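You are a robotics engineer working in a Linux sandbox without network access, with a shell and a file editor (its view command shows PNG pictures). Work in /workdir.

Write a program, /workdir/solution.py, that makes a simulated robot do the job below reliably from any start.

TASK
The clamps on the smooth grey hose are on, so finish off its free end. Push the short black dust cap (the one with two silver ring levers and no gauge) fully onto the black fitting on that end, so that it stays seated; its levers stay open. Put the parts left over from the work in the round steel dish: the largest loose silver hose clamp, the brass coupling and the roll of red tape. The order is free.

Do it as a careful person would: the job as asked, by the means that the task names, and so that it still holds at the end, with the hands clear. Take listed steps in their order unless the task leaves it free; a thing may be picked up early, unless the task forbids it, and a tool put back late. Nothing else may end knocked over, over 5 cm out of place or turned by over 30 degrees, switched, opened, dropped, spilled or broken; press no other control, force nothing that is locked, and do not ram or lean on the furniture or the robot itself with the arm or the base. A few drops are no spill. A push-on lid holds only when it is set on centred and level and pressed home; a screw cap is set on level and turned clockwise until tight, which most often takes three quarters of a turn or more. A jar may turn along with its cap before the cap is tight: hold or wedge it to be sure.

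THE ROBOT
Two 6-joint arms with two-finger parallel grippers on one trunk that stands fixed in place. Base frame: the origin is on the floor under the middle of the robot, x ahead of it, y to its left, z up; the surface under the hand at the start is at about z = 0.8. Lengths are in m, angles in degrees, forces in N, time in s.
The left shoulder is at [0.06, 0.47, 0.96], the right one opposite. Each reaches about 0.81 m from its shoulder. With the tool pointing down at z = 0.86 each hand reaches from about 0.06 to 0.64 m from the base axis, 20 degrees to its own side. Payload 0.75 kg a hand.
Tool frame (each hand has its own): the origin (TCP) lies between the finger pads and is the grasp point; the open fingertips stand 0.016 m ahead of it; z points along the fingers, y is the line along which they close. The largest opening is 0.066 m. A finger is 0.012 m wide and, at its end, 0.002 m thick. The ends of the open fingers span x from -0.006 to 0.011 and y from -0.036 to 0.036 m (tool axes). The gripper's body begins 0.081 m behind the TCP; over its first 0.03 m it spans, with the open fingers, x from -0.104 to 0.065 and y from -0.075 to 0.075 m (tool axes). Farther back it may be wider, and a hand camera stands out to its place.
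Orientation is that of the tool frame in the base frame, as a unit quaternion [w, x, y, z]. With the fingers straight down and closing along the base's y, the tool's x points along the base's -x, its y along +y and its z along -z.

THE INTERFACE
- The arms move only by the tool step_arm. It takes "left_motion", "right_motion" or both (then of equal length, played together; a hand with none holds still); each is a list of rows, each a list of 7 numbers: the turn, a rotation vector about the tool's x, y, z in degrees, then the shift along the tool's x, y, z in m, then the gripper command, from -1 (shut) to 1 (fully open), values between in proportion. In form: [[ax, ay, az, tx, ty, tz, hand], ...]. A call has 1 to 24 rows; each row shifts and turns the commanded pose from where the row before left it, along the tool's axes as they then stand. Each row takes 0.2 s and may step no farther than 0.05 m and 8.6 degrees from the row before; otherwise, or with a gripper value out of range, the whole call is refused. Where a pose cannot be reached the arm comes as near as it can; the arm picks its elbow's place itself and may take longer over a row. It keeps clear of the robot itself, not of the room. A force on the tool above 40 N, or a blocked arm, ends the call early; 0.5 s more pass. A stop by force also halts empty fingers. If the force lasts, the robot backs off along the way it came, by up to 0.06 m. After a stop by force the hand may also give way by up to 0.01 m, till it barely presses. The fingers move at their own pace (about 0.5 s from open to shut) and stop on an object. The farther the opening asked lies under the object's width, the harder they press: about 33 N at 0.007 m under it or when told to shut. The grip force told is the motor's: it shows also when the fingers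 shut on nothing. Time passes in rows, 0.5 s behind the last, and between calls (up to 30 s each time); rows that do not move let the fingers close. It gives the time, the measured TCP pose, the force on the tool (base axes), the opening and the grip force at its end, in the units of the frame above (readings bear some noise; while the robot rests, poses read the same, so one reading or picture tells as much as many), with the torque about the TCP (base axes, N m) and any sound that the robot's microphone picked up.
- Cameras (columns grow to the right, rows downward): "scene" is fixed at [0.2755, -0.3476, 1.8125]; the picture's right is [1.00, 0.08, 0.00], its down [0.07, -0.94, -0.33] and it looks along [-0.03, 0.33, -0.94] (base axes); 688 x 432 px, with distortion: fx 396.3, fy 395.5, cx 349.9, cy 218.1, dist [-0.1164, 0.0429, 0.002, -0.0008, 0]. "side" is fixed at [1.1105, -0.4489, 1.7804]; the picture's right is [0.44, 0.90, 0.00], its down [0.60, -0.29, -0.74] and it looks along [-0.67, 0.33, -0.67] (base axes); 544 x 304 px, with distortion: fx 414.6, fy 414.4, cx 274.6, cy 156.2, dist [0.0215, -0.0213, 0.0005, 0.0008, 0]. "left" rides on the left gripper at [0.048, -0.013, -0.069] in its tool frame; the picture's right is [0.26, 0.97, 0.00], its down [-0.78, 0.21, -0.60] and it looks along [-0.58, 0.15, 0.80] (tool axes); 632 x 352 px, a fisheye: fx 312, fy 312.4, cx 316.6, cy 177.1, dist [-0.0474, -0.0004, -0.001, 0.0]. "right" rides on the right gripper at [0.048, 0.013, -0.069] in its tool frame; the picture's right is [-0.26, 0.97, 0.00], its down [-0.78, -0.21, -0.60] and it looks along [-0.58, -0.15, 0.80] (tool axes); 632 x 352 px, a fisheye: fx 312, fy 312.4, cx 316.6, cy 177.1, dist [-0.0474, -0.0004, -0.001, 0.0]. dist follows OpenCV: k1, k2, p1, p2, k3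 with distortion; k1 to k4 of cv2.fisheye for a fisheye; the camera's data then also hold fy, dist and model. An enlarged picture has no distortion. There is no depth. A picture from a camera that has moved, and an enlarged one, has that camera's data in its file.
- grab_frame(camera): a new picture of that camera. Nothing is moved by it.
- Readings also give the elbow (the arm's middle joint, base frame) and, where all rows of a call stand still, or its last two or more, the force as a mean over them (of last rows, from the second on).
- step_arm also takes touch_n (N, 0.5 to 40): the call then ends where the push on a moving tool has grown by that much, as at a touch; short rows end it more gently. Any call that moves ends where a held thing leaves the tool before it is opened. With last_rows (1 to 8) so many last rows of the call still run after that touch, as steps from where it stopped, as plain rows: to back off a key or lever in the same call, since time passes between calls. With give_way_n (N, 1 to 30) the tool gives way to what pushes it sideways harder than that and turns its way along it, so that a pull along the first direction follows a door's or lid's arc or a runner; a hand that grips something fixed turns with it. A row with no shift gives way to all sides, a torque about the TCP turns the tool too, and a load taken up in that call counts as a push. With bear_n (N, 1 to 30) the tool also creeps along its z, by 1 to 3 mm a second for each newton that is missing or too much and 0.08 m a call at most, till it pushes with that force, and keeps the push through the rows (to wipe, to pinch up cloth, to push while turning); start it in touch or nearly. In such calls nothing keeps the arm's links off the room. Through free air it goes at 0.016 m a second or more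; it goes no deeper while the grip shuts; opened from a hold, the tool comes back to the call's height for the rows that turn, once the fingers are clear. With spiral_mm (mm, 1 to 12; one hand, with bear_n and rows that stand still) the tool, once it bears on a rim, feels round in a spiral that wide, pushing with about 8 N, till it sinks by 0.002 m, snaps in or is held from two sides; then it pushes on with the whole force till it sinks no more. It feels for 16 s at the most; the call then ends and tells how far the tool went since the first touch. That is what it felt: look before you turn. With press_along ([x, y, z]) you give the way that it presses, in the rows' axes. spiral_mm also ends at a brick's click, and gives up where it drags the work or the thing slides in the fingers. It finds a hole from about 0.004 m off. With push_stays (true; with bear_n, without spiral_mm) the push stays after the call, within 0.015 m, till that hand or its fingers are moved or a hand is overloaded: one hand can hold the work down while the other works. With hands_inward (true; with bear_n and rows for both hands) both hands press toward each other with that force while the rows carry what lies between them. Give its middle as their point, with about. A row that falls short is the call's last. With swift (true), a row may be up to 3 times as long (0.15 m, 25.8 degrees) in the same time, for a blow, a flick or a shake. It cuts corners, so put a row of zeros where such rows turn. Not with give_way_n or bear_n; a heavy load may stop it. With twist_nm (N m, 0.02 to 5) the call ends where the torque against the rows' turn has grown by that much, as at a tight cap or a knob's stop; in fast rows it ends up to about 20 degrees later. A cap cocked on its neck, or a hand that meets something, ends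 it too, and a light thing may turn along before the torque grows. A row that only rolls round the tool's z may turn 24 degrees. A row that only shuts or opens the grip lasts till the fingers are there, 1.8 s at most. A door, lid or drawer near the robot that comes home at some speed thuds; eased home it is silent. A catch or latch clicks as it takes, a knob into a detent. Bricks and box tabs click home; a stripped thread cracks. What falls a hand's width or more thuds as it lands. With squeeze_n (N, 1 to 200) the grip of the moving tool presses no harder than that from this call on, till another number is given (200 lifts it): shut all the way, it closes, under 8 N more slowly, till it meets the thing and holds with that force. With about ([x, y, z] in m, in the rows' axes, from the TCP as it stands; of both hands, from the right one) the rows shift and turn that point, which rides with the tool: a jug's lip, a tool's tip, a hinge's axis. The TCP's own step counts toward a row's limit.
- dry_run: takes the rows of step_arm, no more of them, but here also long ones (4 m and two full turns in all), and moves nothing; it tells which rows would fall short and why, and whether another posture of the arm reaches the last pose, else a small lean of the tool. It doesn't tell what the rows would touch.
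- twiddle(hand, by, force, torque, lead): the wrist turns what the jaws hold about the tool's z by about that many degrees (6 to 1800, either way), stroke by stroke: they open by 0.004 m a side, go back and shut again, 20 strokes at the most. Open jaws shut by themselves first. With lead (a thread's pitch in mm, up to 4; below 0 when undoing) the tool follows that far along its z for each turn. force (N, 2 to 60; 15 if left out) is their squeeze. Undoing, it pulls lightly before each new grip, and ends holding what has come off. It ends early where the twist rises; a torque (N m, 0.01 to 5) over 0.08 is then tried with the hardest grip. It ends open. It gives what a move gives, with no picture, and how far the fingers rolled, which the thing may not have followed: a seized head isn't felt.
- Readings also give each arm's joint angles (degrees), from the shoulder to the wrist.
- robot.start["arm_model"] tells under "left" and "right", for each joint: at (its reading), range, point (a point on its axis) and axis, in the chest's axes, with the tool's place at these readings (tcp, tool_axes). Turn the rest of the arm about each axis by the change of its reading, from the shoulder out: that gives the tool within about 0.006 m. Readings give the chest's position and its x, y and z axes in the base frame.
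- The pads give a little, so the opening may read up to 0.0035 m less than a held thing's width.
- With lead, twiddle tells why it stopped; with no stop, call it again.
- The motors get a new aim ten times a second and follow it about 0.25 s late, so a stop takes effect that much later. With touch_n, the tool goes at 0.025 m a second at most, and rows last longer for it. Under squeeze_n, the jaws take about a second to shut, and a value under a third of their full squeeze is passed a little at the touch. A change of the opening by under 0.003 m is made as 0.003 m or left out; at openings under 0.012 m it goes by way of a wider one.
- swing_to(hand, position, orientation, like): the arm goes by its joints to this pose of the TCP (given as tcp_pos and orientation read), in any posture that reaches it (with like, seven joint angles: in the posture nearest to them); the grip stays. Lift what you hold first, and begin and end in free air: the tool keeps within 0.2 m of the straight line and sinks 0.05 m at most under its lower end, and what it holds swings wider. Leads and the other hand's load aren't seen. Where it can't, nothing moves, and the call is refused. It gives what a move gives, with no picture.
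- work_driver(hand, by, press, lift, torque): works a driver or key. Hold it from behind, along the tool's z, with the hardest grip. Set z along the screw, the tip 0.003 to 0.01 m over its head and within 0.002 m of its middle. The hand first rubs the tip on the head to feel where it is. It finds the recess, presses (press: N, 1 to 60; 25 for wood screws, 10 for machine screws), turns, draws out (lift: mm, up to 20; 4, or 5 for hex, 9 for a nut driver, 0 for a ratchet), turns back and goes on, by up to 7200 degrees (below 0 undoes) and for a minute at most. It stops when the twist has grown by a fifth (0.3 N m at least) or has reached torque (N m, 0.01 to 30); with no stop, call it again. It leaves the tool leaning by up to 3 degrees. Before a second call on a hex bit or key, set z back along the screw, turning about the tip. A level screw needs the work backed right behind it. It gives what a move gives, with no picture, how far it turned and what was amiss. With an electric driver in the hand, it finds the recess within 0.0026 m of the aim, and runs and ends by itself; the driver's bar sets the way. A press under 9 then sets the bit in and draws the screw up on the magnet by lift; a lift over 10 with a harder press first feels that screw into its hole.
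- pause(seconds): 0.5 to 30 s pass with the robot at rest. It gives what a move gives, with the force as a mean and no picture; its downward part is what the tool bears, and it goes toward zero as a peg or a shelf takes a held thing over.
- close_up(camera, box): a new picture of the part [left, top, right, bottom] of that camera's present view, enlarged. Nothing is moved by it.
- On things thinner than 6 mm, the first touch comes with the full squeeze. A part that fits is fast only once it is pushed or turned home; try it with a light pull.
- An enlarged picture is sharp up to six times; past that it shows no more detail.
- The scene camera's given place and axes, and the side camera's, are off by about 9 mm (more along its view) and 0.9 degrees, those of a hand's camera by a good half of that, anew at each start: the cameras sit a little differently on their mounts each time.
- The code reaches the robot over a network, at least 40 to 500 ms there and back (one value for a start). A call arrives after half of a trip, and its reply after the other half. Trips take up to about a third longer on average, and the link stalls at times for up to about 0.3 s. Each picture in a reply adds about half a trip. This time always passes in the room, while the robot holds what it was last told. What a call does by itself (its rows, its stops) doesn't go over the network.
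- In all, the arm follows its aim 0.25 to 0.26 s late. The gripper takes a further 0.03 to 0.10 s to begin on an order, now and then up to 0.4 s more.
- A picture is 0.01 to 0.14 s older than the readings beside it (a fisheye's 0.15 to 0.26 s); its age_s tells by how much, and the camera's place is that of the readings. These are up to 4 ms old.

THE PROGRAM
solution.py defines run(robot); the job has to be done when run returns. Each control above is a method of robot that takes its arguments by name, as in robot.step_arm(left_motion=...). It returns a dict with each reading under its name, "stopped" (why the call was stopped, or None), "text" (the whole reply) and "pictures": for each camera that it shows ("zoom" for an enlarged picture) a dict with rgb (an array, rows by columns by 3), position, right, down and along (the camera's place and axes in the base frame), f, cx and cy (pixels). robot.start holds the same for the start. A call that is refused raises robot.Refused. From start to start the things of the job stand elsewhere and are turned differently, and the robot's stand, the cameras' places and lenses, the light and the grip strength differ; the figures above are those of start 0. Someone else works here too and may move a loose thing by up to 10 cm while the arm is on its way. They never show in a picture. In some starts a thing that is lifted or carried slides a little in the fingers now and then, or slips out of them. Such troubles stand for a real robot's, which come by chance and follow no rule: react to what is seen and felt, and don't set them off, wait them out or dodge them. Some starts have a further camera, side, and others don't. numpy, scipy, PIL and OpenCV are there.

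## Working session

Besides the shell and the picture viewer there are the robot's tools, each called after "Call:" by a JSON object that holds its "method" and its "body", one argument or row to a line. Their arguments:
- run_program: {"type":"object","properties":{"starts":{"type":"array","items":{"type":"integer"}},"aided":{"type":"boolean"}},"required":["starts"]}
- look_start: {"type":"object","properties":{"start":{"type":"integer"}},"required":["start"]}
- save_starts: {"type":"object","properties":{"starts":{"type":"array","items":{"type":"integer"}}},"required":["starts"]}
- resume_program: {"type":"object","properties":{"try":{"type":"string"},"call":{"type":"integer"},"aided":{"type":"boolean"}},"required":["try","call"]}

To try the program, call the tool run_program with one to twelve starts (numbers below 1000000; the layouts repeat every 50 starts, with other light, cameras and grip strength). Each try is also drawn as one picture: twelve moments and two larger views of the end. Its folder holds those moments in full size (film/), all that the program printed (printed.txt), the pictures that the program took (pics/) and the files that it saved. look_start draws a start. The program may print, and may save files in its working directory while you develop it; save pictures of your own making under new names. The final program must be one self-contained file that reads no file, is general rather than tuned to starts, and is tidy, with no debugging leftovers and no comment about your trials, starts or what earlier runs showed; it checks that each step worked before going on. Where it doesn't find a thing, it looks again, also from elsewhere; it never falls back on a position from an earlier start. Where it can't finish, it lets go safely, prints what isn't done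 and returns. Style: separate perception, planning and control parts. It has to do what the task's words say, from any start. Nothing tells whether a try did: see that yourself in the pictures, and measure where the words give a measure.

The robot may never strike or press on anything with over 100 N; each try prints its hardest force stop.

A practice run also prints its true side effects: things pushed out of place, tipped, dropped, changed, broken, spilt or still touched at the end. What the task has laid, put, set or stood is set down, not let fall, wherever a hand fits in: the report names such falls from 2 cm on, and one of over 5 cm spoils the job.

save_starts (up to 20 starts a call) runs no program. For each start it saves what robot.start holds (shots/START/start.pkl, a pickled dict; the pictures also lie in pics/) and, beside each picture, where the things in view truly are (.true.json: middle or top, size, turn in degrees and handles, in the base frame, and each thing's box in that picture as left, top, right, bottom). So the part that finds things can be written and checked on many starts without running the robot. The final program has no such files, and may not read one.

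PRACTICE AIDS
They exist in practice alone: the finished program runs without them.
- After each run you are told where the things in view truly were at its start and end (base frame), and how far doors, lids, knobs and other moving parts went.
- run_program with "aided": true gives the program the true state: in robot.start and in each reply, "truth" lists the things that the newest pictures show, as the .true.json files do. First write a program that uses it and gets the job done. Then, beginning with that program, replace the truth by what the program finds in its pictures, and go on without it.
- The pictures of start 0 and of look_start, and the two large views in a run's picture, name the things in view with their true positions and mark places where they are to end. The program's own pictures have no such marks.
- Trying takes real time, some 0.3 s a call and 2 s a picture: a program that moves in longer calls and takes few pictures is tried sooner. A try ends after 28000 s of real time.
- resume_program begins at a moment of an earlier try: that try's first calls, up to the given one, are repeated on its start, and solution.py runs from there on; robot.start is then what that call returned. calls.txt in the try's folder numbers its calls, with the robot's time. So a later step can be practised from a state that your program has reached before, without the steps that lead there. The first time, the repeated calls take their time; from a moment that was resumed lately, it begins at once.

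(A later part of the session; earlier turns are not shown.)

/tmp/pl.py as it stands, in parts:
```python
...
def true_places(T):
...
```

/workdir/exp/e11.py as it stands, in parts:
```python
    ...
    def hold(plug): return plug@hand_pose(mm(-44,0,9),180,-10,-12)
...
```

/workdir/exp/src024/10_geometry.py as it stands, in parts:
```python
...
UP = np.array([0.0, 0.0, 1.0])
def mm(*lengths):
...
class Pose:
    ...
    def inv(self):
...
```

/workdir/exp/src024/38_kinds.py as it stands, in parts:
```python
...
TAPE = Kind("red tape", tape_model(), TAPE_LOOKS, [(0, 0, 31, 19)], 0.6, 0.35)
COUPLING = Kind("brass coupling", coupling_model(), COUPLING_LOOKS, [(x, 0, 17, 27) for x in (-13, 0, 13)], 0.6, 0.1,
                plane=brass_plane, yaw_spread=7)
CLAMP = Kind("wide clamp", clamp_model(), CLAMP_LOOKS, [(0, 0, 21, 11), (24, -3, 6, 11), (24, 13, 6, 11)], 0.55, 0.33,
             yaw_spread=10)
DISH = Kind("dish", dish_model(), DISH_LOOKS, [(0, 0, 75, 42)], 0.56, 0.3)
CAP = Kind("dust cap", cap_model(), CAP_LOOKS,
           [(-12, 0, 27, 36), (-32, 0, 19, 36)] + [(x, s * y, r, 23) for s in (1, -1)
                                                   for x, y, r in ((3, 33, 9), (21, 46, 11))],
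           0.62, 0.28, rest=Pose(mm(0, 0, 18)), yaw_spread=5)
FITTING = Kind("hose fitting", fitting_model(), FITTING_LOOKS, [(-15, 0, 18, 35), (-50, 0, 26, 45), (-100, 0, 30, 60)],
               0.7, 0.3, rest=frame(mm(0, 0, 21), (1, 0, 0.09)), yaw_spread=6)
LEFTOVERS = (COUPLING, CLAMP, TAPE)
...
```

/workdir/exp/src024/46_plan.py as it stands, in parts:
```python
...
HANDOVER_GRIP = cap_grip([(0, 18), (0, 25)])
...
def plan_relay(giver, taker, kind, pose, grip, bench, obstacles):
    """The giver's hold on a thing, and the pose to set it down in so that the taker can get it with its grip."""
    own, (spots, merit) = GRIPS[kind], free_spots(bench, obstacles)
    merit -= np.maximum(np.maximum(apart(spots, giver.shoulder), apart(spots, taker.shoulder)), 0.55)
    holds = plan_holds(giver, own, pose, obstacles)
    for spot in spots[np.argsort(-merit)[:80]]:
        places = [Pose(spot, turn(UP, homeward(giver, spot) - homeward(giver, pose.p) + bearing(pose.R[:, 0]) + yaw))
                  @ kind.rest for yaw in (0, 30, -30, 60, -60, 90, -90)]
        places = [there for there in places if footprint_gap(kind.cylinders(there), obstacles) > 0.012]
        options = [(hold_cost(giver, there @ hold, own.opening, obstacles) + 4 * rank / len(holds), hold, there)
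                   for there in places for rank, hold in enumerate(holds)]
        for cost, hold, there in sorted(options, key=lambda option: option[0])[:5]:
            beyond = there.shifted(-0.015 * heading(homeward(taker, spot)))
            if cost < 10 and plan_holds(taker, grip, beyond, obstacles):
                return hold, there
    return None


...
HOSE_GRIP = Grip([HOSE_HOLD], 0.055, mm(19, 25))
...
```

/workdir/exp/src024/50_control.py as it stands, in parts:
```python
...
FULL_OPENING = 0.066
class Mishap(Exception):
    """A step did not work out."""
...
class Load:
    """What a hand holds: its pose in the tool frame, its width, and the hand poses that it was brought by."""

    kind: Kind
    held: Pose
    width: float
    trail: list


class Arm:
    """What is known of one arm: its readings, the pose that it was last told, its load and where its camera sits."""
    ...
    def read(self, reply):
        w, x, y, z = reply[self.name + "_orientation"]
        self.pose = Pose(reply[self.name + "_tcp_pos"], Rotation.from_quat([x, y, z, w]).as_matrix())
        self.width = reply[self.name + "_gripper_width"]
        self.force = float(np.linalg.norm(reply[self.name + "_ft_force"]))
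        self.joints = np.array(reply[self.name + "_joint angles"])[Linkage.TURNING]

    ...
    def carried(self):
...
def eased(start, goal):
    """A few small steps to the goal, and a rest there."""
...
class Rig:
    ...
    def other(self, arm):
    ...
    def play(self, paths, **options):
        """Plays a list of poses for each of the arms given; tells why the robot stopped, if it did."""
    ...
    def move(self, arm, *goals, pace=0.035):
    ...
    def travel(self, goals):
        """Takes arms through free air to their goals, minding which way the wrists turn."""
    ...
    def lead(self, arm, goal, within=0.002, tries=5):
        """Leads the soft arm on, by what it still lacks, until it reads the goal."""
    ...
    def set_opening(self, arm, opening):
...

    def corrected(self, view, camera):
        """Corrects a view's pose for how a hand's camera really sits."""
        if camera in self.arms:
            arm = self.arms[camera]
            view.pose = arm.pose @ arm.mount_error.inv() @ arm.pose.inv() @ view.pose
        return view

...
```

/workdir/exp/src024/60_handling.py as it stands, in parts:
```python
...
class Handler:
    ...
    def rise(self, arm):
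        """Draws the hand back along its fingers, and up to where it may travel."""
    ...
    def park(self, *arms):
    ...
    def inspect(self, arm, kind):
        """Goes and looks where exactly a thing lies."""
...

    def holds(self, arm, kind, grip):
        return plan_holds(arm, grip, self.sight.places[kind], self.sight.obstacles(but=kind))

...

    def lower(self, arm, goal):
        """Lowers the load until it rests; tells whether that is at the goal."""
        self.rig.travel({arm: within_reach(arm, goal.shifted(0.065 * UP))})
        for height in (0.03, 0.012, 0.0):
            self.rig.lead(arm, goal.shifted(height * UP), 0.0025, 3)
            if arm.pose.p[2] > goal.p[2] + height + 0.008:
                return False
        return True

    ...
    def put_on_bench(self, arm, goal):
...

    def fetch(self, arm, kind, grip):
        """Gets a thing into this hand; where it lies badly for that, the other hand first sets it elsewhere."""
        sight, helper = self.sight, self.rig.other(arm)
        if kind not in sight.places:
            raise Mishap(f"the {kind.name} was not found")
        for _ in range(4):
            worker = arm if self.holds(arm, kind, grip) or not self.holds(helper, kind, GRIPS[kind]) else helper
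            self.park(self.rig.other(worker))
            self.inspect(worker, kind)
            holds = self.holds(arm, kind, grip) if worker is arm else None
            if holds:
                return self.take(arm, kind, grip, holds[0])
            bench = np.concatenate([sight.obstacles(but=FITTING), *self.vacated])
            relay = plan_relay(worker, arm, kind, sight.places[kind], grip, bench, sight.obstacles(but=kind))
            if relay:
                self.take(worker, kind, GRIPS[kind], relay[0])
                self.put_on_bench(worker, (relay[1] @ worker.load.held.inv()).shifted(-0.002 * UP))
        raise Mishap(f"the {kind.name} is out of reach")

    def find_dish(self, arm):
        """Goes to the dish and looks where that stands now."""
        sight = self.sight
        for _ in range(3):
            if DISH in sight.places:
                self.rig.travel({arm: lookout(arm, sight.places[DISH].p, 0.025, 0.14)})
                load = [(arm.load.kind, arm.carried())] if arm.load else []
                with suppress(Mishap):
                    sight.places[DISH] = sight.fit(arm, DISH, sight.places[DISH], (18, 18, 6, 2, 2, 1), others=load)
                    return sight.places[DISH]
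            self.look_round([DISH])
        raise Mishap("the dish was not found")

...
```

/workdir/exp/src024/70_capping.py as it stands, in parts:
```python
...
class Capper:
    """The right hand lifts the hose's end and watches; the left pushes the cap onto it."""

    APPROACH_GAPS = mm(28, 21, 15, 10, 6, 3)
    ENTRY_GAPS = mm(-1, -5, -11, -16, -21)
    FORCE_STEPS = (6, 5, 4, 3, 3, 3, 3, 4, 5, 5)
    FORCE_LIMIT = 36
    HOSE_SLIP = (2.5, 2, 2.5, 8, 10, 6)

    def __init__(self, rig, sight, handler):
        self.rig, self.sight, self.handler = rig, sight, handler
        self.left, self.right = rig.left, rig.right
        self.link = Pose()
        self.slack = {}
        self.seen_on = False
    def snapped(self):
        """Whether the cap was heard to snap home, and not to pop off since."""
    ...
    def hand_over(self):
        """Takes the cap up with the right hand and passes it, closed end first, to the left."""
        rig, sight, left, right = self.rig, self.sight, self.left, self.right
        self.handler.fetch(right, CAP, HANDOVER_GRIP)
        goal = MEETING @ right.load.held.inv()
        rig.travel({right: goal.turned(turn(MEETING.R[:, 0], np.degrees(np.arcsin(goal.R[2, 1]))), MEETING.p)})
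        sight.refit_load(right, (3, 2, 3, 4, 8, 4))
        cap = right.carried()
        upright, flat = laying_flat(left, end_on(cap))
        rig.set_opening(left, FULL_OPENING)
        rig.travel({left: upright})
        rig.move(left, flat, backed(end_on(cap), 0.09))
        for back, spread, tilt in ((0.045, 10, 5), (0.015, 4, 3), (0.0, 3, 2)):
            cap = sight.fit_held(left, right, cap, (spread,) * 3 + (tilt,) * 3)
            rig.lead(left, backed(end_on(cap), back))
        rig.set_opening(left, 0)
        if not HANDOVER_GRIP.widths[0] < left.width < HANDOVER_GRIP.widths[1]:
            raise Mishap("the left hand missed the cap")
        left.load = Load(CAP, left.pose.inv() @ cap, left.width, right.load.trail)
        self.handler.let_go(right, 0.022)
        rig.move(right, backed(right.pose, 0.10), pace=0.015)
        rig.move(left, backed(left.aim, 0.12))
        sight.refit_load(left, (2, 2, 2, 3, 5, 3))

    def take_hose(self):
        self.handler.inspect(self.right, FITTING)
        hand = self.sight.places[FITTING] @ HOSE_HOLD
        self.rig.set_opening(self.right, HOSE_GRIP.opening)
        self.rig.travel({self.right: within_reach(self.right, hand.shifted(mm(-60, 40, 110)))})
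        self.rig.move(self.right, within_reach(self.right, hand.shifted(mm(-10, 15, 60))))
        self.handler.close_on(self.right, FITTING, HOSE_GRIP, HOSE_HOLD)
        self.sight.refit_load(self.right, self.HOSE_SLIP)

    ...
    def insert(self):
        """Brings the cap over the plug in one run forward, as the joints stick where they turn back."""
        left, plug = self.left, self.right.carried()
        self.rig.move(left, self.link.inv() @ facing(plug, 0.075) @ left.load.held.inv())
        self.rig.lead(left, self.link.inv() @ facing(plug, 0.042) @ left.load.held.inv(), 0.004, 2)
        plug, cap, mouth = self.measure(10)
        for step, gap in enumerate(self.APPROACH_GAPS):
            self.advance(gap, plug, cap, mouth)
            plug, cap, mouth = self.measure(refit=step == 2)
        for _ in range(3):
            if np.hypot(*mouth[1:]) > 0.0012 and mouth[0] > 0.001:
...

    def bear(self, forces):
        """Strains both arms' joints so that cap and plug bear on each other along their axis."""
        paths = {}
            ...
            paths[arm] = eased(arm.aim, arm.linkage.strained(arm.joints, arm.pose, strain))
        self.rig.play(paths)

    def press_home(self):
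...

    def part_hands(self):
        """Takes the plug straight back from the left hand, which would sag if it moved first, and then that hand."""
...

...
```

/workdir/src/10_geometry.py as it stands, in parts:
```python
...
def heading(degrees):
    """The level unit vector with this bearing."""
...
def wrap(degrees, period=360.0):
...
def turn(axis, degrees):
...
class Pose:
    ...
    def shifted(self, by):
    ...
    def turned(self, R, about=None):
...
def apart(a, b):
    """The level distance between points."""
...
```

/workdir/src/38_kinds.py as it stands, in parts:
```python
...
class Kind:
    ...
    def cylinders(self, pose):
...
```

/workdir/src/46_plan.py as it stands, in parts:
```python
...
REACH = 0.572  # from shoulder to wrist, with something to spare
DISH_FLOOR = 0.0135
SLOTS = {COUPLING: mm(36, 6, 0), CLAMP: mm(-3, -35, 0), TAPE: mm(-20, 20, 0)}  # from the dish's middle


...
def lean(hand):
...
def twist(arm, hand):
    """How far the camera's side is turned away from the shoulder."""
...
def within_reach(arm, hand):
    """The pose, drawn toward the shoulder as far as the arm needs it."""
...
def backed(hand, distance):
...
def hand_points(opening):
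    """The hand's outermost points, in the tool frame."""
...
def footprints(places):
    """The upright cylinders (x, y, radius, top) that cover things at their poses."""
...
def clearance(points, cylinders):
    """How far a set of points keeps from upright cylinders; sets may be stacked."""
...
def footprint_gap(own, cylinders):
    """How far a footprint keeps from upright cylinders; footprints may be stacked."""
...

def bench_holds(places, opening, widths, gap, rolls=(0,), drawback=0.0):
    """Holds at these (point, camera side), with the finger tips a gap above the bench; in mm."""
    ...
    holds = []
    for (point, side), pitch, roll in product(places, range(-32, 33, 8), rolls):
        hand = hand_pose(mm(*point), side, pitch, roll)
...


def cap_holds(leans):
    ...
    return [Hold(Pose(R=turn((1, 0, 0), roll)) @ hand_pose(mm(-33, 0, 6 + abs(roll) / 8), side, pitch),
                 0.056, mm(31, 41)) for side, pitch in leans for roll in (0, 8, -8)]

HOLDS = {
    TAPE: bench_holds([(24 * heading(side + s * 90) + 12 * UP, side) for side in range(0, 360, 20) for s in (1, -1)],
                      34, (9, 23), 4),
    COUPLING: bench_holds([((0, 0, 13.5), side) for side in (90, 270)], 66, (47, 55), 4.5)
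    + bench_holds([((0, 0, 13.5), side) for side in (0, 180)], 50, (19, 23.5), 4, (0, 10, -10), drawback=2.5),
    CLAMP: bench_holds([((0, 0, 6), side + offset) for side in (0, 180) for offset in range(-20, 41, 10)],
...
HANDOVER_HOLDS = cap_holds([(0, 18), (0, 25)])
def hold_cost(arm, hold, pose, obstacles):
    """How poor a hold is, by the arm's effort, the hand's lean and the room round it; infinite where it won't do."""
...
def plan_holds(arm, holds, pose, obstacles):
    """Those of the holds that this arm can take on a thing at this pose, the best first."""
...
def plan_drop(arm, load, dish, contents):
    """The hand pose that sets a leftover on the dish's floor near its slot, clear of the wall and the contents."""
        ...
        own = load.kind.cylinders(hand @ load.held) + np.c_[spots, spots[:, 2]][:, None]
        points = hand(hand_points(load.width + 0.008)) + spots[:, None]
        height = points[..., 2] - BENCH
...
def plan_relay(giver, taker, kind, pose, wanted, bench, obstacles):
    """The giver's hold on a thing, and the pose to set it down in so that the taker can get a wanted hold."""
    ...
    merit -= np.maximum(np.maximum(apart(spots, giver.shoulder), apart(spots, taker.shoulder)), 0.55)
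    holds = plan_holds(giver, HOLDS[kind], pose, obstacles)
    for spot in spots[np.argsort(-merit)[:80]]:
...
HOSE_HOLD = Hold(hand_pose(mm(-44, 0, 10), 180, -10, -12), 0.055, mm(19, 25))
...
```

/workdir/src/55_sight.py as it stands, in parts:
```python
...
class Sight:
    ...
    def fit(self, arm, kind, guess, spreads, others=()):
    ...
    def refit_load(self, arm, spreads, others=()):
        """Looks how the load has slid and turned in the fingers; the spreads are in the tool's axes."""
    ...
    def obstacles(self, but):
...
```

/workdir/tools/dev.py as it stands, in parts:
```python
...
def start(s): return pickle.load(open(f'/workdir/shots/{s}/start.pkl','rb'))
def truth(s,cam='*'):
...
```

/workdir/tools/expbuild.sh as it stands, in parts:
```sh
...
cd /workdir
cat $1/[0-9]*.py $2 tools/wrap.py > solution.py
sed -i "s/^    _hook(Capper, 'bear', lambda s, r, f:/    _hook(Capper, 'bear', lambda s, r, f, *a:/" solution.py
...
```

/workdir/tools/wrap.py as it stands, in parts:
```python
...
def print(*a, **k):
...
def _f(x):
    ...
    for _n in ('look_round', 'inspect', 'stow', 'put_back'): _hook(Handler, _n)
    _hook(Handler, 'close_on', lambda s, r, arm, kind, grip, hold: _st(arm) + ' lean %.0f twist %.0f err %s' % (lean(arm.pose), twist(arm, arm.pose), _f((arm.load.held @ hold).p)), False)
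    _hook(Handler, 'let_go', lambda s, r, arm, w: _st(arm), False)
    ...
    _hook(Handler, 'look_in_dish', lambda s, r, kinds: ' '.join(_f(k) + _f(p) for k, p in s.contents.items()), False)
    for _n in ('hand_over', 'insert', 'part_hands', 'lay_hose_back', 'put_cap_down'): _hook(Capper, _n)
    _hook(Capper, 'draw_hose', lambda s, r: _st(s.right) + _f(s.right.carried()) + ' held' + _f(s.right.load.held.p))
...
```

```bash
cd /workdir && python3 - <<'E'
def sub(path, old, new, count=1):
    s=open(path).read()
    assert old in s, (path, old)
    open(path,'w').write(s.replace(old,new,count))
P='src/46_plan.py'
sub(P,"for side in (0, 180)], 50, (19, 23.5)","for side in (0, 180)], 52, (19, 23.5)")
sub(P,"hand_points(load.width + 0.008)","hand_points(load.release(0.008))")
C='src/50_control.py'
sub(C,'''    """What a hand holds: its pose in the tool frame, its width, and the hand poses that it was brought by."""

    kind: Kind
    held: Pose
    width: float
    trail: list
''','''    """What a hand holds: its pose in the tool frame, its width, the opening and the hand poses that it came by."""

    kind: Kind
    held: Pose
    width: float
    opening: float
    trail: list

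    def release(self, wider):
        """An opening that frees it: at least this much wider than its width."""
        return min(max(self.width + wider, self.opening - 0.012), FULL_OPENING)
''')
sub(C,'self.force = float(np.linalg.norm(reply[self.name + "_ft_force"]))','self.force = np.array(reply[self.name + "_ft_force"])')
sub(C,'''    def corrected(self''','''    def shut(self, arm, widths):
        """Shuts the fingers; tells whether they hold one of these widths, and opens them again where not."""
        before, arm.opening = arm.opening, 0.0
        holding = not self.play({arm: [arm.aim] * 3}) and widths[0] < arm.width < widths[1]
        if not holding:
            self.set_opening(arm, before)
        return holding

    def corrected(self''')
H='src/60_handling.py'
s=open(H).read()
a=s.index('    def holds(self'); b=s.index('    def lower(')
s=s[:a]+'''    def usable(self, arm, kind, holds):
        return plan_holds(arm, holds, self.sight.places[kind], self.sight.obstacles(but=kind))

    def ease_off(self, arm):
        """Lifts the hand a little where its fingers press on the bench."""
        for _ in range(4):
            if arm.force[2] > 12:
                self.rig.move(arm, arm.aim.shifted(0.004 * UP))

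    def close_on(self, arm, kind, hold):
        """Comes down on a thing in stages, looking at each, and shuts the fingers on it."""
        pose = self.sight.places[kind]
        for attempt in range(3):
            for height, spread, tilt in ((0.03, 8, 4), (0.01, 3, 2), (0.0, 3, 2)):
                pose = self.sight.fit(arm, kind, pose, (spread,) * 3 + (tilt, tilt, kind.yaw_spread * tilt / 4))
                self.rig.lead(arm, backed(pose @ hold.hand, height or 0.0007 * attempt))
            self.ease_off(arm)
            if self.rig.shut(arm, hold.widths):
                break
        else:
            raise Mishap(f"the {arm.name} hand missed the {kind.name}")
        held = arm.pose.inv() @ pose
        arm.load = Load(kind, held.shifted((0, -held(hold.hand.p)[1], 0)), arm.width, hold.opening, [arm.pose])

    def take(self, arm, kind, hold):
        self.rig.set_opening(arm, hold.opening)
        self.rig.travel({arm: within_reach(arm, backed(self.sight.places[kind] @ hold.hand, 0.065))})
        self.close_on(arm, kind, hold)
        self.vacated.append(kind.cylinders(self.sight.places.pop(kind)))
        self.rise(arm)

    def let_go(self, arm, wider):
        opening, arm.load = arm.load.release(wider), None
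        self.rig.set_opening(arm, opening)

'''+s[b:]
a=s.index('    def fetch(self'); b=s.index('    def find_dish(')
s=s[:a]+'''    def fetch(self, arm, kind, wanted):
        """Gets a thing into this hand by a wanted hold; where it lies badly for that, it is first set elsewhere."""
        sight, helper = self.sight, self.rig.other(arm)
        if kind not in sight.places:
            raise Mishap(f"the {kind.name} was not found")
        for _ in range(4):
            worker = arm if self.usable(arm, kind, wanted) or not self.usable(helper, kind, HOLDS[kind]) else helper
            self.park(self.rig.other(worker))
            self.inspect(worker, kind)
            holds = self.usable(arm, kind, wanted) if worker is arm else None
            if holds:
                return self.take(arm, kind, holds[0])
            bench = np.concatenate([sight.obstacles(but=FITTING), *self.vacated])
            relay = plan_relay(worker, arm, kind, sight.places[kind], wanted, bench, sight.obstacles(but=kind))
            if relay:
                self.take(worker, kind, relay[0])
                self.put_on_bench(worker, (relay[1] @ worker.load.held.inv()).shifted(-0.002 * UP))
        raise Mishap(f"the {kind.name} is out of reach")

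'''+s[b:]
s=s.replace('GRIPS[kind]','HOLDS[kind]')
open(H,'w').write(s)
K='src/70_capping.py'
sub(K,'fetch(right, CAP, HANDOVER_GRIP)','fetch(right, CAP, HANDOVER_HOLDS)')
sub(K,'''        rig.set_opening(left, 0)
        if not HANDOVER_GRIP.widths[0] < left.width < HANDOVER_GRIP.widths[1]:
            raise Mishap("the left hand missed the cap")
        left.load = Load(CAP, left.pose.inv() @ cap, left.width, right.load.trail)
''','''        if not rig.shut(left, CAP_WIDTHS):
            raise Mishap("the left hand missed the cap")
        left.load = Load(CAP, left.pose.inv() @ cap, left.width, FULL_OPENING, right.load.trail)
''')
sub(P,'0.056, mm(31, 41)) for','0.056, CAP_WIDTHS) for')
sub(P,'DISH_FLOOR = 0.0135\n','DISH_FLOOR = 0.0135\nCAP_WIDTHS = mm(31, 41)\n')
sub(K,'self.sight.places[FITTING] @ HOSE_HOLD\n','self.sight.places[FITTING] @ HOSE_HOLD.hand\n')
sub(K,'HOSE_GRIP.opening','HOSE_HOLD.opening')
sub(K,'FITTING, HOSE_GRIP, HOSE_HOLD)','FITTING, HOSE_HOLD)')
sub(K,'FORCE_LIMIT = 36','FORCE_LIMIT = 34')
sub(K,'''        """Strains both arms' joints so that cap and plug bear on each other along their axis."""''','''        """Strains both arms so that cap and plug bear on each other along their axis; tells of a stop."""''')
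s=open(K).read()
a=s.index('        self.rig.play(paths)\n'); b=s.index('    def part_hands(')
s=s[:a]+'''        return self.rig.play(paths)

    def rock(self):
        """Rocks the cap a little each way, which frees it where it binds on the plug."""
        aim = self.left.aim
        cap = aim @ self.left.load.held
        axis = cap.R[:, 0]
        for way in (0, 180, 90, 270):
            goal = aim.turned(turn(turn(axis, way) @ np.cross(UP, axis), 4), cap(mm(-9, 0, 0)))
            if self.rig.play({self.left: eased(aim, goal) + eased(goal, aim)[:-1]}) or self.snapped():
                return

    def press_home(self):
        """Bears harder until the cap snaps home; an arm near its force limit mostly just holds, by its friction."""
        forces = {self.left: 8.0, self.right: 8.0}
        self.bear(forces)
        for step in self.FORCE_STEPS:
            if self.snapped():
                break
            for arm in forces:
                forces[arm] += np.clip(self.FORCE_LIMIT - np.linalg.norm(arm.force), 0, step)
            if self.bear(forces):
                forces[self.right] -= step + 3
            elif max(forces.values()) > 16 and not self.snapped():
                self.rock()
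        self.bear(dict.fromkeys(forces, 0.0))
        return self.snapped()

'''+s[b:]
open(K,'w').write(s)
sub(K,'''        rig.move(left, backed(left.aim, 0.12))
        sight.refit_load(left, (2, 2, 2, 3, 5, 3))
''','''        rig.move(left, backed(left.aim, 0.12))
''')
sub(K,'''        left, plug = self.left, self.right.carried()
        self.rig.move(left, self.link''','''        left, plug = self.left, self.right.carried()
        self.sight.refit_load(left, (2, 2, 2, 3, 5, 3))
        self.rig.move(left, self.link''')
W='tools/wrap.py'
sub(W,"lambda s, r, arm, kind, grip, hold:","lambda s, r, arm, kind, hold:")
sub(W,"_f((arm.load.held @ hold).p))","_f((arm.load.held @ hold.hand).p)) + ' fz%.0f' % arm.force[2]")
sub(W,"for _n in ('hand_over', 'insert',","for _n in ('hand_over', 'insert', 'rock',")
E
grep -n "GRIP" src/*.py
cat > /tmp/mc.py <<'E'
exec(open('/tmp/pl.py').read().split("if __name__")[0])
def simulate(s,P,L,R,verbose=False):
    P=dict(P); cont={}; vac=[]; out=[]; fail=[]
    ob=lambda k: footprints({q:p for q,p in P.items() if q is not k})
    def fetch(arm,helper,k,wanted):
        for _ in range(3):
            h=plan_holds(arm,wanted,P[k],ob(k))
            if h: return h[0]
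            worker=helper if plan_holds(helper,HOLDS[k],P[k],ob(k)) else arm
            g=plan_relay(worker,arm,k,P[k],wanted,np.concatenate([ob(FITTING),*vac]),ob(k))
            if g is None: return None
            out.append('relay(%s l%.0f)'%(worker.name[0],lean(P[k]@g[0].hand))); vac.append(k.cylinders(P[k])); P[k]=g[1]
    todo=list(LEFTOVERS)+[CAP]
    for ps in range(2):
      for k in list(todo):
        out.append('| '+k.name.split()[-1][:4])
        h=fetch(R,L,k,HANDOVER_HOLDS) if k is CAP else fetch(L,R,k,HOLDS[k])
        if h is None: out.append('NONE'); continue
        H=P[k]@h.hand; out.append('o%.0f l%.0f t%.0f c%.0f'%(h.opening*1000,lean(H),twist(R if k is CAP else L,H),min(99,1000*clearance(H(hand_points(h.opening)),ob(k)))))
        vac.append(k.cylinders(P.pop(k))); todo.remove(k)
        if k is CAP or not verbose: continue
        ld=Load(k,h.hand.inv(),np.mean(h.widths),h.opening,[])
        g=plan_drop(L,ld,P[DISH],cont)
        if g is None: out.append('NODROP'); todo.append(k); continue
        q=(g@h.hand.inv()).shifted(-P[DISH].p*(1,1,0)); pts=g(hand_points(ld.release(0.01)))-P[DISH].p; 
        wall=np.maximum(0.059+0.34*pts[:,2]-apart(pts,np.zeros(3)),pts[:,2]-0.044).min()
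        out.append('>(%.0f %.0f) w%.0f g%s'%(q.p[0]*1000,q.p[1]*1000,wall*1000,'/'.join('%.0f'%(1000*footprint_gap(k.cylinders(q),o.cylinders(p))) for o,p in cont.items()))); cont[k]=q
    return todo,' '.join(out)
if __name__=='__main__':
  for s in range(int(sys.argv[1]),int(sys.argv[2])):
    st=start(s); L,R=Arm('left',st),Arm('right',st); P=true_places(truth(s)); t0=time.time()
    todo,out=simulate(s,P,L,R,True); print(s,'FAIL' if todo else '',out,'%.0fs'%(time.time()-t0),flush=True)
E
(python3 /tmp/mc.py 0 20 > /tmp/o1 2>&1 &  python3 /tmp/mc.py 20 40 > /tmp/o2 2>&1; wait); cat /tmp/o1 /tmp/o2
```

```text
0  | coup o66 l8 t-32 c13 >(36 6) w10 g | clam o58 l0 t29 c32 >(0 -38) w8 g11 | tape o34 l32 t4 c16 >(-18 22) w13 g4/2 | cap o56 l18 t-57 c99 2s
1  | coup o66 l0 t29 c12 >(34 0) w9 g | clam o58 l0 t36 c18 >(-4 -32) w8 g4 | tape relay(r l0) o34 l0 t-1 c25 >(-18 22) w14 g5/4 | cap o56 l20 t-63 c99 2s
2  | coup o66 l0 t-13 c16 >(34 0) w9 g | clam o58 l0 t-48 c34 >(-10 -34) w8 g3 | tape relay(r l0) o34 l0 t-7 c27 >(-18 22) w14 g5/5 | cap o56 l18 t-60 c99 2s
3  | coup o66 l0 t-22 c23 >(36 6) w10 g | clam o58 l0 t34 c50 >(0 -38) w8 g11 | tape o34 l16 t-3 c38 >(-18 22) w10 g4/2 | cap o56 l18 t-57 c99 2s
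4  | coup o52 l0 t26 c14 >(30 2) w9 g | clam o58 l0 t2 c14 >(-2 -38) w9 g1 | tape o34 l32 t2 c18 >(-18 22) w13 g4/2 | cap o56 l18 t-60 c79 2s
5  | coup o66 l0 t44 c37 >(34 0) w9 g | clam o58 l0 t2 c32 >(0 -26) w9 g-2 | tape o34 l32 t3 c14 >(-14 24) w10 g1/-0 | cap o56 l18 t-60 c99 2s
6  | coup o66 l0 t49 c21 >(34 0) w9 g | clam o58 l32 t119 c10 >(-4 -30) w11 g4 | tape o34 l24 t-35 c12 >(-16 24) w19 g3/3 | cap o56 l18 t-60 c99 2s
7  | coup o52 l0 t-2 c27 >(30 2) w9 g | clam o58 l24 t-31 c35 >(-6 -32) w9 g0 | tape o34 l32 t-3 c46 >(-18 22) w19 g4/3 | cap o56 l18 t-57 c99 2s
8  | coup o66 l0 t-84 c34 >(34 0) w9 g | clam o58 l32 t-55 c31 >(-4 -34) w8 g5 | tape relay(r l0) o34 l0 t-20 c33 >(-20 20) w12 g6/4 | cap o56 l18 t-56 c99 2s
9  | coup o66 l8 t-72 c12 >(36 6) w12 g | clam o64 l32 t-34 c12 >(-6 -36) w11 g5 | tape relay(r l0) o34 l0 t2 c35 >(-20 20) w12 g6/6 | cap o56 l18 t-57 c99 2s
10  | coup o52 l0 t85 c18 >(30 2) w9 g | clam o58 l16 t-3 c41 >(-18 -34) w12 g3 | tape o34 l32 t-5 c19 >(-18 22) w23 g4/3 | cap o56 l18 t-56 c99 2s
11  | coup o66 l0 t5 c21 >(34 0) w9 g | clam o58 l0 t74 c11 >(-10 -34) w8 g3 | tape relay(r l0) o34 l0 t-40 c27 >(-18 22) w14 g5/5 | cap o56 l18 t-56 c54 2s
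12  | coup o66 l0 t-55 c34 >(34 0) w9 g | clam o58 l8 t4 c24 >(-10 -34) w9 g2 | tape relay(r l24) o34 l0 t1 c28 >(-20 20) w9 g6/2 | cap o56 l18 t-56 c99 2s
13  | coup o52 l0 t10 c26 >(30 2) w9 g | clam o58 l0 t-50 c14 >(-6 -36) w9 g-5 | tape o34 l8 t-5 c33 >(-10 26) w19 g-2/-2 | cap o56 l18 t-60 c99 2s
14  | coup o52 l0 t-7 c42 >(30 2) w9 g | clam o58 l16 t-1 c16 >(0 -38) w10 g-0 | tape relay(r l0) o34 l0 t-1 c34 >(-14 24) w18 g1/1 | cap o56 l18 t-57 c99 2s
15  | coup o66 l8 t-40 c13 >(36 6) w10 g | clam o58 l0 t-1 c22 >(-2 -38) w10 g13 | tape o34 l16 t-0 c22 >(-18 22) w9 g4/2 | cap o56 l20 t-63 c99 2s
16  | coup o66 l0 t-11 c52 >(34 0) w9 g | clam o58 l0 t3 c43 >(-10 -34) w8 g3 | tape o34 l24 t5 c23 >(-18 22) w19 g5/5 | cap o56 l18 t-60 c99 2s
17  | coup o52 l8 t-71 c12 >(32 4) w10 g | clam o58 l0 t-79 c14 >(-12 -34) w10 g0 | tape relay(r l0) o34 l0 t-12 c28 >(-20 20) w12 g5/1 | cap o56 l18 t-56 c99 2s
18  | coup o66 l8 t-64 c13 >(36 6) w10 g | clam o58 l0 t-30 c48 >(-4 -36) w8 g4 | tape o34 l8 t-1 c30 >(-20 20) w10 g6/3 | cap o56 l18 t-60 c99 2s
19  | coup o66 l0 t23 c26 >(34 0) w9 g | clam o58 l16 t27 c37 >(2 -38) w8 g3 | tape o34 l8 t-15 c41 >(-16 22) w12 g3/2 | cap o56 l18 t-57 c99 2s
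20  | coup o66 l0 t56 c15 >(34 0) w9 g | clam o58 l16 t5 c14 >(-8 -36) w8 g1 | tape relay(r l8) o34 l0 t-5 c35 >(-20 20) w12 g6/1 | cap o56 l18 t-53 c99 2s
21  | coup o52 l0 t57 c17 >(30 2) w9 g | clam o58 l16 t49 c19 >(-2 -38) w11 g1 | tape relay(r l0) o34 l0 t-3 c28 >(-18 22) w14 g4/2 | cap o56 l18 t-60 c99 2s
22  | coup o66 l0 t37 c45 >(34 0) w9 g | clam o58 l0 t56 c14 >(-2 -38) w9 g6 | tape o34 l16 t2 c23 >(-18 22) w16 g5/2 | cap o56 l20 t-63 c99 2s
23  | coup o66 l0 t15 c17 >(34 0) w9 g | clam o58 l0 t30 c37 >(-2 -38) w9 g6 | tape o34 l24 t-11 c23 >(-18 22) w19 g5/2 | cap o56 l26 t-61 c99 2s
24  | coup o52 l8 t42 c-0 >(30 2) w10 g | clam o58 l8 t47 c17 >(-4 -36) w8 g1 | tape relay(r l8) o34 l0 t-6 c46 >(-14 24) w18 g1/-0 | cap o56 l18 t-57 c99 2s
25  | coup o52 l10 t68 c14 >(34 6) w10 g | clam o58 l16 t48 c18 >(-2 -28) w16 g2 | tape o34 l32 t7 c30 >(-14 24) w19 g3/1 | cap o56 l18 t-53 c84 2s
26  | coup o66 l0 t85 c35 >(34 0) w9 g | clam o58 l0 t-2 c20 >(0 -26) w9 g-2 | tape o34 l0 t-26 c20 >(-14 24) w23 g1/-0 | cap o56 l18 t-60 c99 2s
27  | coup o66 l0 t31 c11 >(34 0) w9 g | clam o58 l16 t3 c29 >(2 -38) w8 g3 | tape relay(r l8) o34 l0 t6 c28 >(-16 22) w10 g3/2 | cap o56 l18 t-57 c99 2s
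28  | coup o66 l0 t17 c20 >(34 0) w9 g | clam o58 l8 t-39 c21 >(-10 -36) w11 g3 | tape o34 l8 t-10 c19 >(-20 20) w10 g6/4 | cap o56 l18 t-60 c99 2s
29  | coup o66 l0 t3 c57 >(34 0) w9 g | clam o64 l16 t56 c20 >(-4 -36) w10 g6 | tape relay(r l0) o34 l0 t-0 c27 >(-20 20) w12 g6/6 | cap o56 l20 t-63 c99 2s
30  | coup o66 l0 t66 c40 >(36 6) w10 g | clam o64 l8 t-81 c19 >(-2 -36) w11 g12 | tape relay(r l0) o34 l0 t1 c40 >(-20 20) w9 g6/7 | cap o56 l18 t-57 c99 2s
31  | coup o66 l8 t20 c12 >(36 6) w10 g | clam o58 l8 t-5 c24 >(-2 -38) w11 g13 | tape relay(r l0) o34 l0 t-1 c25 >(-18 22) w14 g4/2 | cap o56 l18 t-53 c99 2s
32  | coup o66 l32 t-65 c8 >(36 6) w9 g | clam o58 l16 t-17 c12 >(4 -28) w9 g2 | tape o34 l32 t-1 c54 >(-18 22) w19 g4/3 | cap o56 l26 t-61 c54 2s
33  | coup o52 l10 t55 c26 >(34 6) w10 g | clam o58 l16 t3 c14 >(-10 -36) w12 g5 | tape o34 l32 t15 c9 >(-20 20) w11 g8/4 | cap o56 l18 t-53 c99 2s
34  | coup o52 l19 t-1 c-2 >(36 4) w9 g | clam o58 l24 t-50 c16 >(-6 -36) w11 g6 | tape relay(r l16) o34 l0 t2 c36 >(-20 20) w12 g6/6 | cap o56 l18 t-53 c99 2s
35  | coup o66 l0 t76 c20 >(34 0) w9 g | clam o64 l16 t-41 c21 >(-4 -36) w10 g6 | tape relay(r l0) o34 l0 t-14 c27 >(-20 20) w12 g6/6 | cap o56 l18 t-56 c92 2s
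36  | coup o66 l0 t44 c43 >(34 0) w9 g | clam o58 l0 t-11 c27 >(-10 -34) w8 g3 | tape relay(r l0) o34 l0 t-3 c31 >(-18 22) w14 g5/5 | cap o56 l18 t-57 c99 2s
37  | coup o66 l0 t-54 c35 >(34 0) w9 g | clam o58 l16 t-39 c43 >(-12 -36) w9 g5 | tape o34 l0 t-9 c41 >(-20 20) w16 g6/5 | cap o56 l18 t-56 c99 2s
38  | coup o66 l0 t-32 c53 >(34 0) w9 g | clam o58 l0 t-37 c32 >(-10 -34) w9 g2 | tape o34 l0 t-2 c30 >(-20 20) w16 g6/2 | cap o56 l20 t-63 c99 2s
39  | coup o66 l0 t-0 c30 >(34 0) w9 g | clam o58 l0 t-43 c19 >(-10 -34) w9 g2 | tape o34 l32 t1 c24 >(-20 20) w11 g6/2 | cap o56 l18 t-60 c99 2s
```

```bash
cd /workdir && python3 - <<'E'
def sub(path, old, new, count=1):
    s=open(path).read()
    assert old in s, (path, old)
    open(path,'w').write(s.replace(old,new,count))
P='src/46_plan.py'
sub(P,"def bench_holds(places, opening, widths, gap, rolls=(0,), drawback=0.0):","def bench_holds(places, opening, widths, gap, most_pitch=32, rolls=(0,), drawback=0.0):")
sub(P,"range(-32, 33, 8), rolls)","range(-most_pitch, most_pitch + 1, 8), rolls)")
sub(P,"34, (9, 23), 4),","34, (9, 23), 4, most_pitch=24),")
sub(P,"52, (19, 23.5), 4, (0, 10, -10), drawback","52, (19, 23.5), 4, rolls=(0, 10, -10), drawback")
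E
cat tools/kin.py; cat > /tmp/mc2.py <<'E'
exec(open('/tmp/mc.py').read().rsplit("if __name__",1)[0])
rng=np.random.default_rng(int(sys.argv[1])); n=0; bad=0
print(Arm('left',start(0)).linkage.limits.tolist())
for s in range(int(sys.argv[1]),int(sys.argv[2])):
    st=start(s); L,R=Arm('left',st),Arm('right',st); P0=true_places(truth(s))
    edge=P0[CAP].p[0]-0.345+0.225   # the bench's near edge, about
    for rep in range(9):
        k=(COUPLING,TAPE,CLAMP)[rep%3]
        for _ in range(200):
            p=P0[k].shifted(rng.uniform(0.03,0.1)*heading(rng.uniform(0,360))).turned(turn(UP,rng.uniform(-30,30)))
            if p.p[0]>edge+0.03 and p.p[0]<P0[CAP].p[0]+0.135 and footprint_gap(k.cylinders(p),footprints({q:v for q,v in P0.items() if q is not k}))>0.008: break
        P={**P0,k:p}; todo,out=simulate(s,P,L,R); n+=1
        if todo or 'NONE' in out or ' c-' in out: bad+=bool(todo); print(s,k.name,np.round(p.p[:2],3),'FAIL' if todo else '',out,flush=True)
print(n,bad)
E
(python3 /tmp/mc2.py 0 20 > /tmp/o1 2>&1 &  python3 /tmp/mc2.py 20 40 > /tmp/o2 2>&1; wait); cat /tmp/o1 /tmp/o2
```

```text
class Kin:
    def __init__(s,m):
        s.at=np.array(m['at']); s.pt=np.array(m['point'])+[0,0,0.96]; s.ax=np.array(m['axis']); s.t=Pose(np.array(m['tcp'])+[0,0,0.96],Rotation.from_matrix(np.array(m['tool_axes']).T).as_matrix()); s.ids=[0,1,3,4,5,6]
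    def fk(s,q):
        T=Pose(); A=[];P=[]
        for i in s.ids:
            A.append(T.R@unit(s.ax[i])); P.append(T(s.pt[i]))
            R=turn(s.ax[i],q[i]-s.at[i]); T=T@Pose(s.pt[i]-R@s.pt[i],R)
        T=T@s.t
        J=np.array([np.r_[np.cross(a,T.p-p),a] for a,p in zip(A,P)]).T
        return T,J
    def ik(s,G,q):
        q=np.array(q,float)
        for _ in range(20):
            T,J=s.fk(q); e=np.r_[G.p-T.p,Rotation.from_matrix(G.R@T.R.T).as_rotvec()]
            q[s.ids]+=np.degrees(np.linalg.solve(J.T@J+1e-6*np.eye(6),J.T@e))
        return q
def rpose(r,h):
    w,x,y,z=r[h+'_orientation']; return Pose(r[h+'_tcp_pos'],Rotation.from_quat([x,y,z,w]).as_matrix())
def joint_trace(run,h,a=0,b=10**6,pr=True):
    L=pickle.load(open(run+'/log.pkl','rb')); K=Kin(L[0][2]['arm_model'][h]); aim=rpose(L[0][2],h); out=[]
    for i,(n,k,r) in enumerate(L):
        if 'clock' not in r: continue
        for row in k.get(h+'_motion',[]): aim=aim@Pose.from_vector(np.r_[row[3:6],np.radians(row[:3])])
        P=rpose(r,h)
        if r['stopped'] or 'out of reach' in r['text']: aim=P
        if (h+'_motion') not in k or not a<=i<=b: continue
        q=K.ik(P,r[h+'_joint angles']); qa=K.ik(aim,q); T,J=K.fk(q); tau=J.T@np.r_[r[h+'_ft_force'],r[h+'_torque']]
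        out.append((q[K.ids],(qa-q)[K.ids],-tau))
        if pr: print(i,len(k[h+'_motion']),' '.join('%7.2f'%x for x in q[K.ids]),'|',' '.join('%5.2f'%x for x in (qa-q)[K.ids]),'|',' '.join('%5.2f'%x for x in -tau))
    return np.array(out)
[[-175.0, 175.0], [-104.0, 70.0], [2.0, 178.0], [-175.0, 175.0], [-105.0, 126.0], [-175.0, 175.0]]
11 wide clamp [ 0.5   -0.022]  | coup o66 l0 t5 c21 | clam o58 l32 t20 c-2 | tape relay(r l0) o34 l0 t-40 c27 | cap o56 l18 t-56 c54
180 0
[[-175.0, 175.0], [-104.0, 70.0], [2.0, 178.0], [-175.0, 175.0], [-105.0, 126.0], [-175.0, 175.0]]
24 red tape [ 0.371 -0.192]  | coup o52 l8 t42 c-0 | clam o58 l8 t47 c17 | tape relay(r l8) o34 l0 t4 c29 | cap o56 l18 t-57 c99
24 wide clamp [0.444 0.095]  | coup o52 l8 t42 c-0 | clam o64 l0 t-32 c23 | tape relay(r l8) o34 l0 t-6 c46 | cap o56 l18 t-57 c99
24 red tape [ 0.305 -0.258]  | coup o52 l8 t42 c-0 | clam o58 l8 t47 c17 | tape relay(r l0) o34 l0 t-2 c27 | cap o56 l18 t-57 c99
24 wide clamp [0.351 0.007]  | coup o52 l8 t42 c-0 | clam o58 l0 t103 c12 | tape relay(r l8) o34 l0 t-6 c46 | cap o56 l18 t-57 c99
24 red tape [ 0.265 -0.115]  | coup o52 l8 t42 c-0 | clam o58 l8 t47 c17 | tape o34 l24 t-6 c37 | cap o56 l18 t-57 c99
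24 wide clamp [ 0.384 -0.007]  | coup o52 l8 t42 c-0 | clam o58 l16 t-81 c26 | tape relay(r l8) o34 l0 t-6 c46 | cap o56 l18 t-57 c99
34 red tape [ 0.333 -0.156]  | coup o52 l19 t-1 c-2 | clam o58 l24 t-50 c16 | tape relay(r l8) o34 l0 t-6 c31 | cap o56 l18 t-53 c99
34 wide clamp [ 0.509 -0.075]  | coup o52 l19 t-1 c-2 | clam relay(r l16) o58 l0 t-39 c32 | tape relay(r l16) o34 l0 t2 c36 | cap o56 l18 t-53 c99
34 red tape [ 0.308 -0.314]  | coup o52 l19 t-1 c-2 | clam o58 l24 t-50 c16 | tape relay(r l8) o34 l0 t-5 c41 | cap o56 l18 t-53 c99
34 wide clamp [0.406 0.004]  | coup o52 l19 t-1 c-2 | clam o58 l16 t-50 c17 | tape relay(r l16) o34 l0 t2 c36 | cap o56 l18 t-53 c99
34 red tape [ 0.429 -0.194]  | coup o52 l19 t-1 c-2 | clam o58 l24 t-50 c16 | tape relay(r l8) o34 l0 t-1 c22 | cap o56 l18 t-53 c99
34 wide clamp [ 0.49  -0.013]  | coup o52 l19 t-1 c-2 | clam o58 l32 t-37 c35 | tape relay(r l16) o34 l0 t2 c36 | cap o56 l18 t-53 c99
37 wide clamp [ 0.479 -0.032]  | coup o66 l0 t-54 c35 | clam o64 l32 t24 c-2 | tape o34 l0 t-9 c41 | cap o56 l18 t-56 c99
180 0
```

```bash
cd /workdir && cat > /tmp/c.py <<'E'
exec(open('/tmp/pl.py').read().split("if __name__")[0])
for s in range(40):
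    st=start(s); L,R=Arm('left',st),Arm('right',st); P=true_places(truth(s)); out=''
    for k in LEFTOVERS:
        ob=footprints({q:p for q,p in P.items() if q is not k})
        out+=' | '+k.name.split()[-1][:4]
        for a in (L,R):
            h=plan_holds(a,HOLDS[k],P[k],ob)
            out+=' %s:'%a.name[0]+('%4.1f o%.0f l%2.0f'%(hold_cost(a,h[0],P[k],ob),h[0].opening*1000,lean(P[k]@h[0].hand)) if h else '     -      ')
        del P[k]
    print('%2d'%s,out)
E
python3 /tmp/c.py
```

```text
 0  | coup l: 1.3 o66 l 8 r: 1.0 o66 l 8 | clam l: 0.5 o58 l 0 r: 2.9 o58 l24 | tape l:     -       r: 0.0 o34 l 0
 1  | coup l: 0.5 o66 l 0 r: 3.6 o52 l 8 | clam l: 0.6 o58 l 0 r:     -       | tape l:     -       r: 0.0 o34 l 0
 2  | coup l: 0.2 o66 l 0 r: 1.6 o66 l 8 | clam l: 0.8 o58 l 0 r: 4.7 o58 l24 | tape l:     -       r: 0.1 o34 l 0
 3  | coup l: 0.4 o66 l 0 r: 0.5 o66 l 0 | clam l: 0.6 o58 l 0 r: 2.9 o58 l24 | tape l: 1.9 o34 l16 r: 0.0 o34 l 0
 4  | coup l: 2.9 o52 l 0 r: 4.9 o52 l10 | clam l: 0.0 o58 l 0 r: 5.5 o64 l24 | tape l:     -       r: 0.0 o34 l 0
 5  | coup l: 0.7 o66 l 0 r: 3.9 o52 l 8 | clam l: 0.6 o58 l 0 r: 5.8 o64 l32 | tape l:     -       r: 0.0 o34 l 0
 6  | coup l: 0.8 o66 l 0 r: 1.4 o66 l 0 | clam l: 7.2 o58 l32 r: 4.4 o64 l16 | tape l: 3.2 o34 l24 r: 0.1 o34 l 0
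 7  | coup l: 2.5 o52 l 0 r: 3.4 o52 l 0 | clam l: 2.9 o58 l24 r: 1.7 o58 l16 | tape l:     -       r: 0.0 o34 l 0
 8  | coup l: 1.4 o66 l 0 r: 2.9 o66 l24 | clam l: 4.7 o58 l32 r: 5.3 o58 l24 | tape l:     -       r: 0.0 o34 l 0
 9  | coup l: 2.2 o66 l 8 r: 1.4 o66 l 0 | clam l: 6.5 o64 l32 r: 0.8 o58 l 8 | tape l:     -       r: 0.1 o34 l 0
10  | coup l: 3.9 o52 l 0 r: 6.4 o52 l33 | clam l: 1.7 o58 l16 r:     -       | tape l:     -       r: 0.0 o34 l 0
11  | coup l: 0.1 o66 l 0 r: 3.3 o66 l 8 | clam l: 3.2 o58 l 0 r: 7.1 o64 l24 | tape l:     -       r: 0.0 o34 l 0
12  | coup l: 0.9 o66 l 0 r: 3.0 o66 l24 | clam l: 0.9 o58 l 8 r:     -       | tape l:     -       r: 0.1 o34 l 0
13  | coup l: 2.7 o52 l 0 r: 5.8 o52 l13 | clam l: 0.8 o58 l 0 r: 2.1 o58 l16 | tape l: 0.9 o34 l 8 r: 0.0 o34 l 0
14  | coup l: 2.6 o52 l 0 r: 4.1 o52 l 0 | clam l: 1.6 o58 l16 r: 3.2 o64 l16 | tape l:     -       r: 0.1 o34 l 0
15  | coup l: 1.5 o66 l 8 r: 6.4 o66 l24 | clam l: 0.3 o58 l 0 r:15.2 o64 l32 | tape l: 1.6 o34 l16 r: 0.0 o34 l 0
16  | coup l: 0.2 o66 l 0 r: 6.3 o52 l26 | clam l: 0.6 o58 l 0 r: 9.7 o58 l32 | tape l: 2.5 o34 l24 r: 0.0 o34 l 0
17  | coup l: 4.7 o52 l 8 r: 4.1 o52 l13 | clam l: 1.3 o58 l 0 r: 5.8 o58 l24 | tape l:     -       r: 0.0 o34 l 0
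18  | coup l: 1.9 o66 l 8 r: 2.9 o66 l 8 | clam l: 0.8 o58 l 0 r: 4.0 o58 l32 | tape l: 0.8 o34 l 8 r: 0.0 o34 l 0
19  | coup l: 0.4 o66 l 0 r: 1.8 o66 l 0 | clam l: 2.5 o58 l16 r: 2.7 o58 l24 | tape l: 1.5 o34 l 8 r: 0.1 o34 l 0
20  | coup l: 0.9 o66 l 0 r: 3.2 o66 l 8 | clam l: 1.8 o58 l16 r:     -       | tape l:     -       r: 0.0 o34 l 0
21  | coup l: 3.5 o52 l 0 r: 4.3 o66 l 8 | clam l: 2.4 o58 l16 r: 4.1 o58 l24 | tape l:     -       r: 0.0 o34 l 0
22  | coup l: 0.6 o66 l 0 r: 5.3 o52 l24 | clam l: 0.9 o58 l 0 r:13.1 o58 l32 | tape l: 1.7 o34 l16 r: 0.1 o34 l 0
23  | coup l: 0.3 o66 l 0 r:10.2 o52 l33 | clam l: 0.5 o58 l 0 r:     -       | tape l: 2.6 o34 l24 r: 0.1 o34 l 0
24  | coup l:12.1 o52 l 8 r:11.5 o52 l 0 | clam l: 1.6 o58 l 8 r: 2.8 o58 l24 | tape l:     -       r: 0.1 o34 l 0
25  | coup l: 4.9 o52 l10 r: 4.4 o52 l10 | clam l: 3.0 o58 l16 r: 4.0 o58 l24 | tape l: 3.5 o34 l24 r: 0.0 o34 l 0
26  | coup l: 1.4 o66 l 0 r: 4.2 o66 l32 | clam l: 0.0 o58 l 0 r: 7.4 o64 l24 | tape l: 0.5 o34 l 0 r: 0.0 o34 l 0
27  | coup l: 1.2 o66 l 0 r: 2.0 o66 l 0 | clam l: 2.4 o58 l16 r: 3.5 o58 l16 | tape l:     -       r: 0.0 o34 l 0
28  | coup l: 0.3 o66 l 0 r: 4.0 o66 l 8 | clam l: 2.0 o58 l 8 r: 4.0 o58 l24 | tape l: 1.0 o34 l 8 r: 0.1 o34 l 0
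29  | coup l: 0.1 o66 l 0 r: 5.8 o52 l26 | clam l: 4.0 o64 l16 r: 7.4 o64 l32 | tape l:     -       r: 0.1 o34 l 0
30  | coup l: 1.1 o66 l 0 r: 1.2 o66 l 0 | clam l: 5.0 o64 l 8 r: 2.5 o64 l 8 | tape l:     -       r: 0.1 o34 l 0
31  | coup l: 1.2 o66 l 8 r: 2.0 o66 l 0 | clam l: 0.9 o58 l 8 r: 5.0 o64 l24 | tape l:     -       r: 0.1 o34 l 0
32  | coup l: 6.8 o66 l32 r: 7.1 o66 l32 | clam l: 1.9 o58 l16 r:     -       | tape l:     -       r: 0.0 o34 l 0
33  | coup l: 4.4 o52 l10 r: 3.5 o52 l 0 | clam l: 2.1 o58 l16 r: 9.8 o58 l32 | tape l:     -       r: 0.0 o34 l 0
34  | coup l:13.5 o52 l19 r: 2.7 o66 l16 | clam l: 3.6 o58 l24 r: 4.0 o58 l24 | tape l:     -       r: 0.0 o34 l 0
35  | coup l: 1.3 o66 l 0 r: 3.3 o66 l24 | clam l: 3.8 o64 l16 r: 5.5 o58 l24 | tape l:     -       r: 0.0 o34 l 0
36  | coup l: 0.7 o66 l 0 r: 1.5 o66 l 0 | clam l: 0.2 o58 l 0 r: 1.7 o58 l16 | tape l:     -       r: 0.0 o34 l 0
37  | coup l: 0.9 o66 l 0 r:     -       | clam l: 2.8 o58 l16 r:     -       | tape l: 0.1 o34 l 0 r: 0.0 o34 l 0
38  | coup l: 0.5 o66 l 0 r:     -       | clam l: 0.6 o58 l 0 r:     -       | tape l: 0.0 o34 l 0 r: 0.0 o34 l 0
39  | coup l: 0.0 o66 l 0 r: 3.6 o66 l24 | clam l: 0.7 o58 l 0 r: 3.0 o58 l16 | tape l:     -       r: 0.0 o34 l 0
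```

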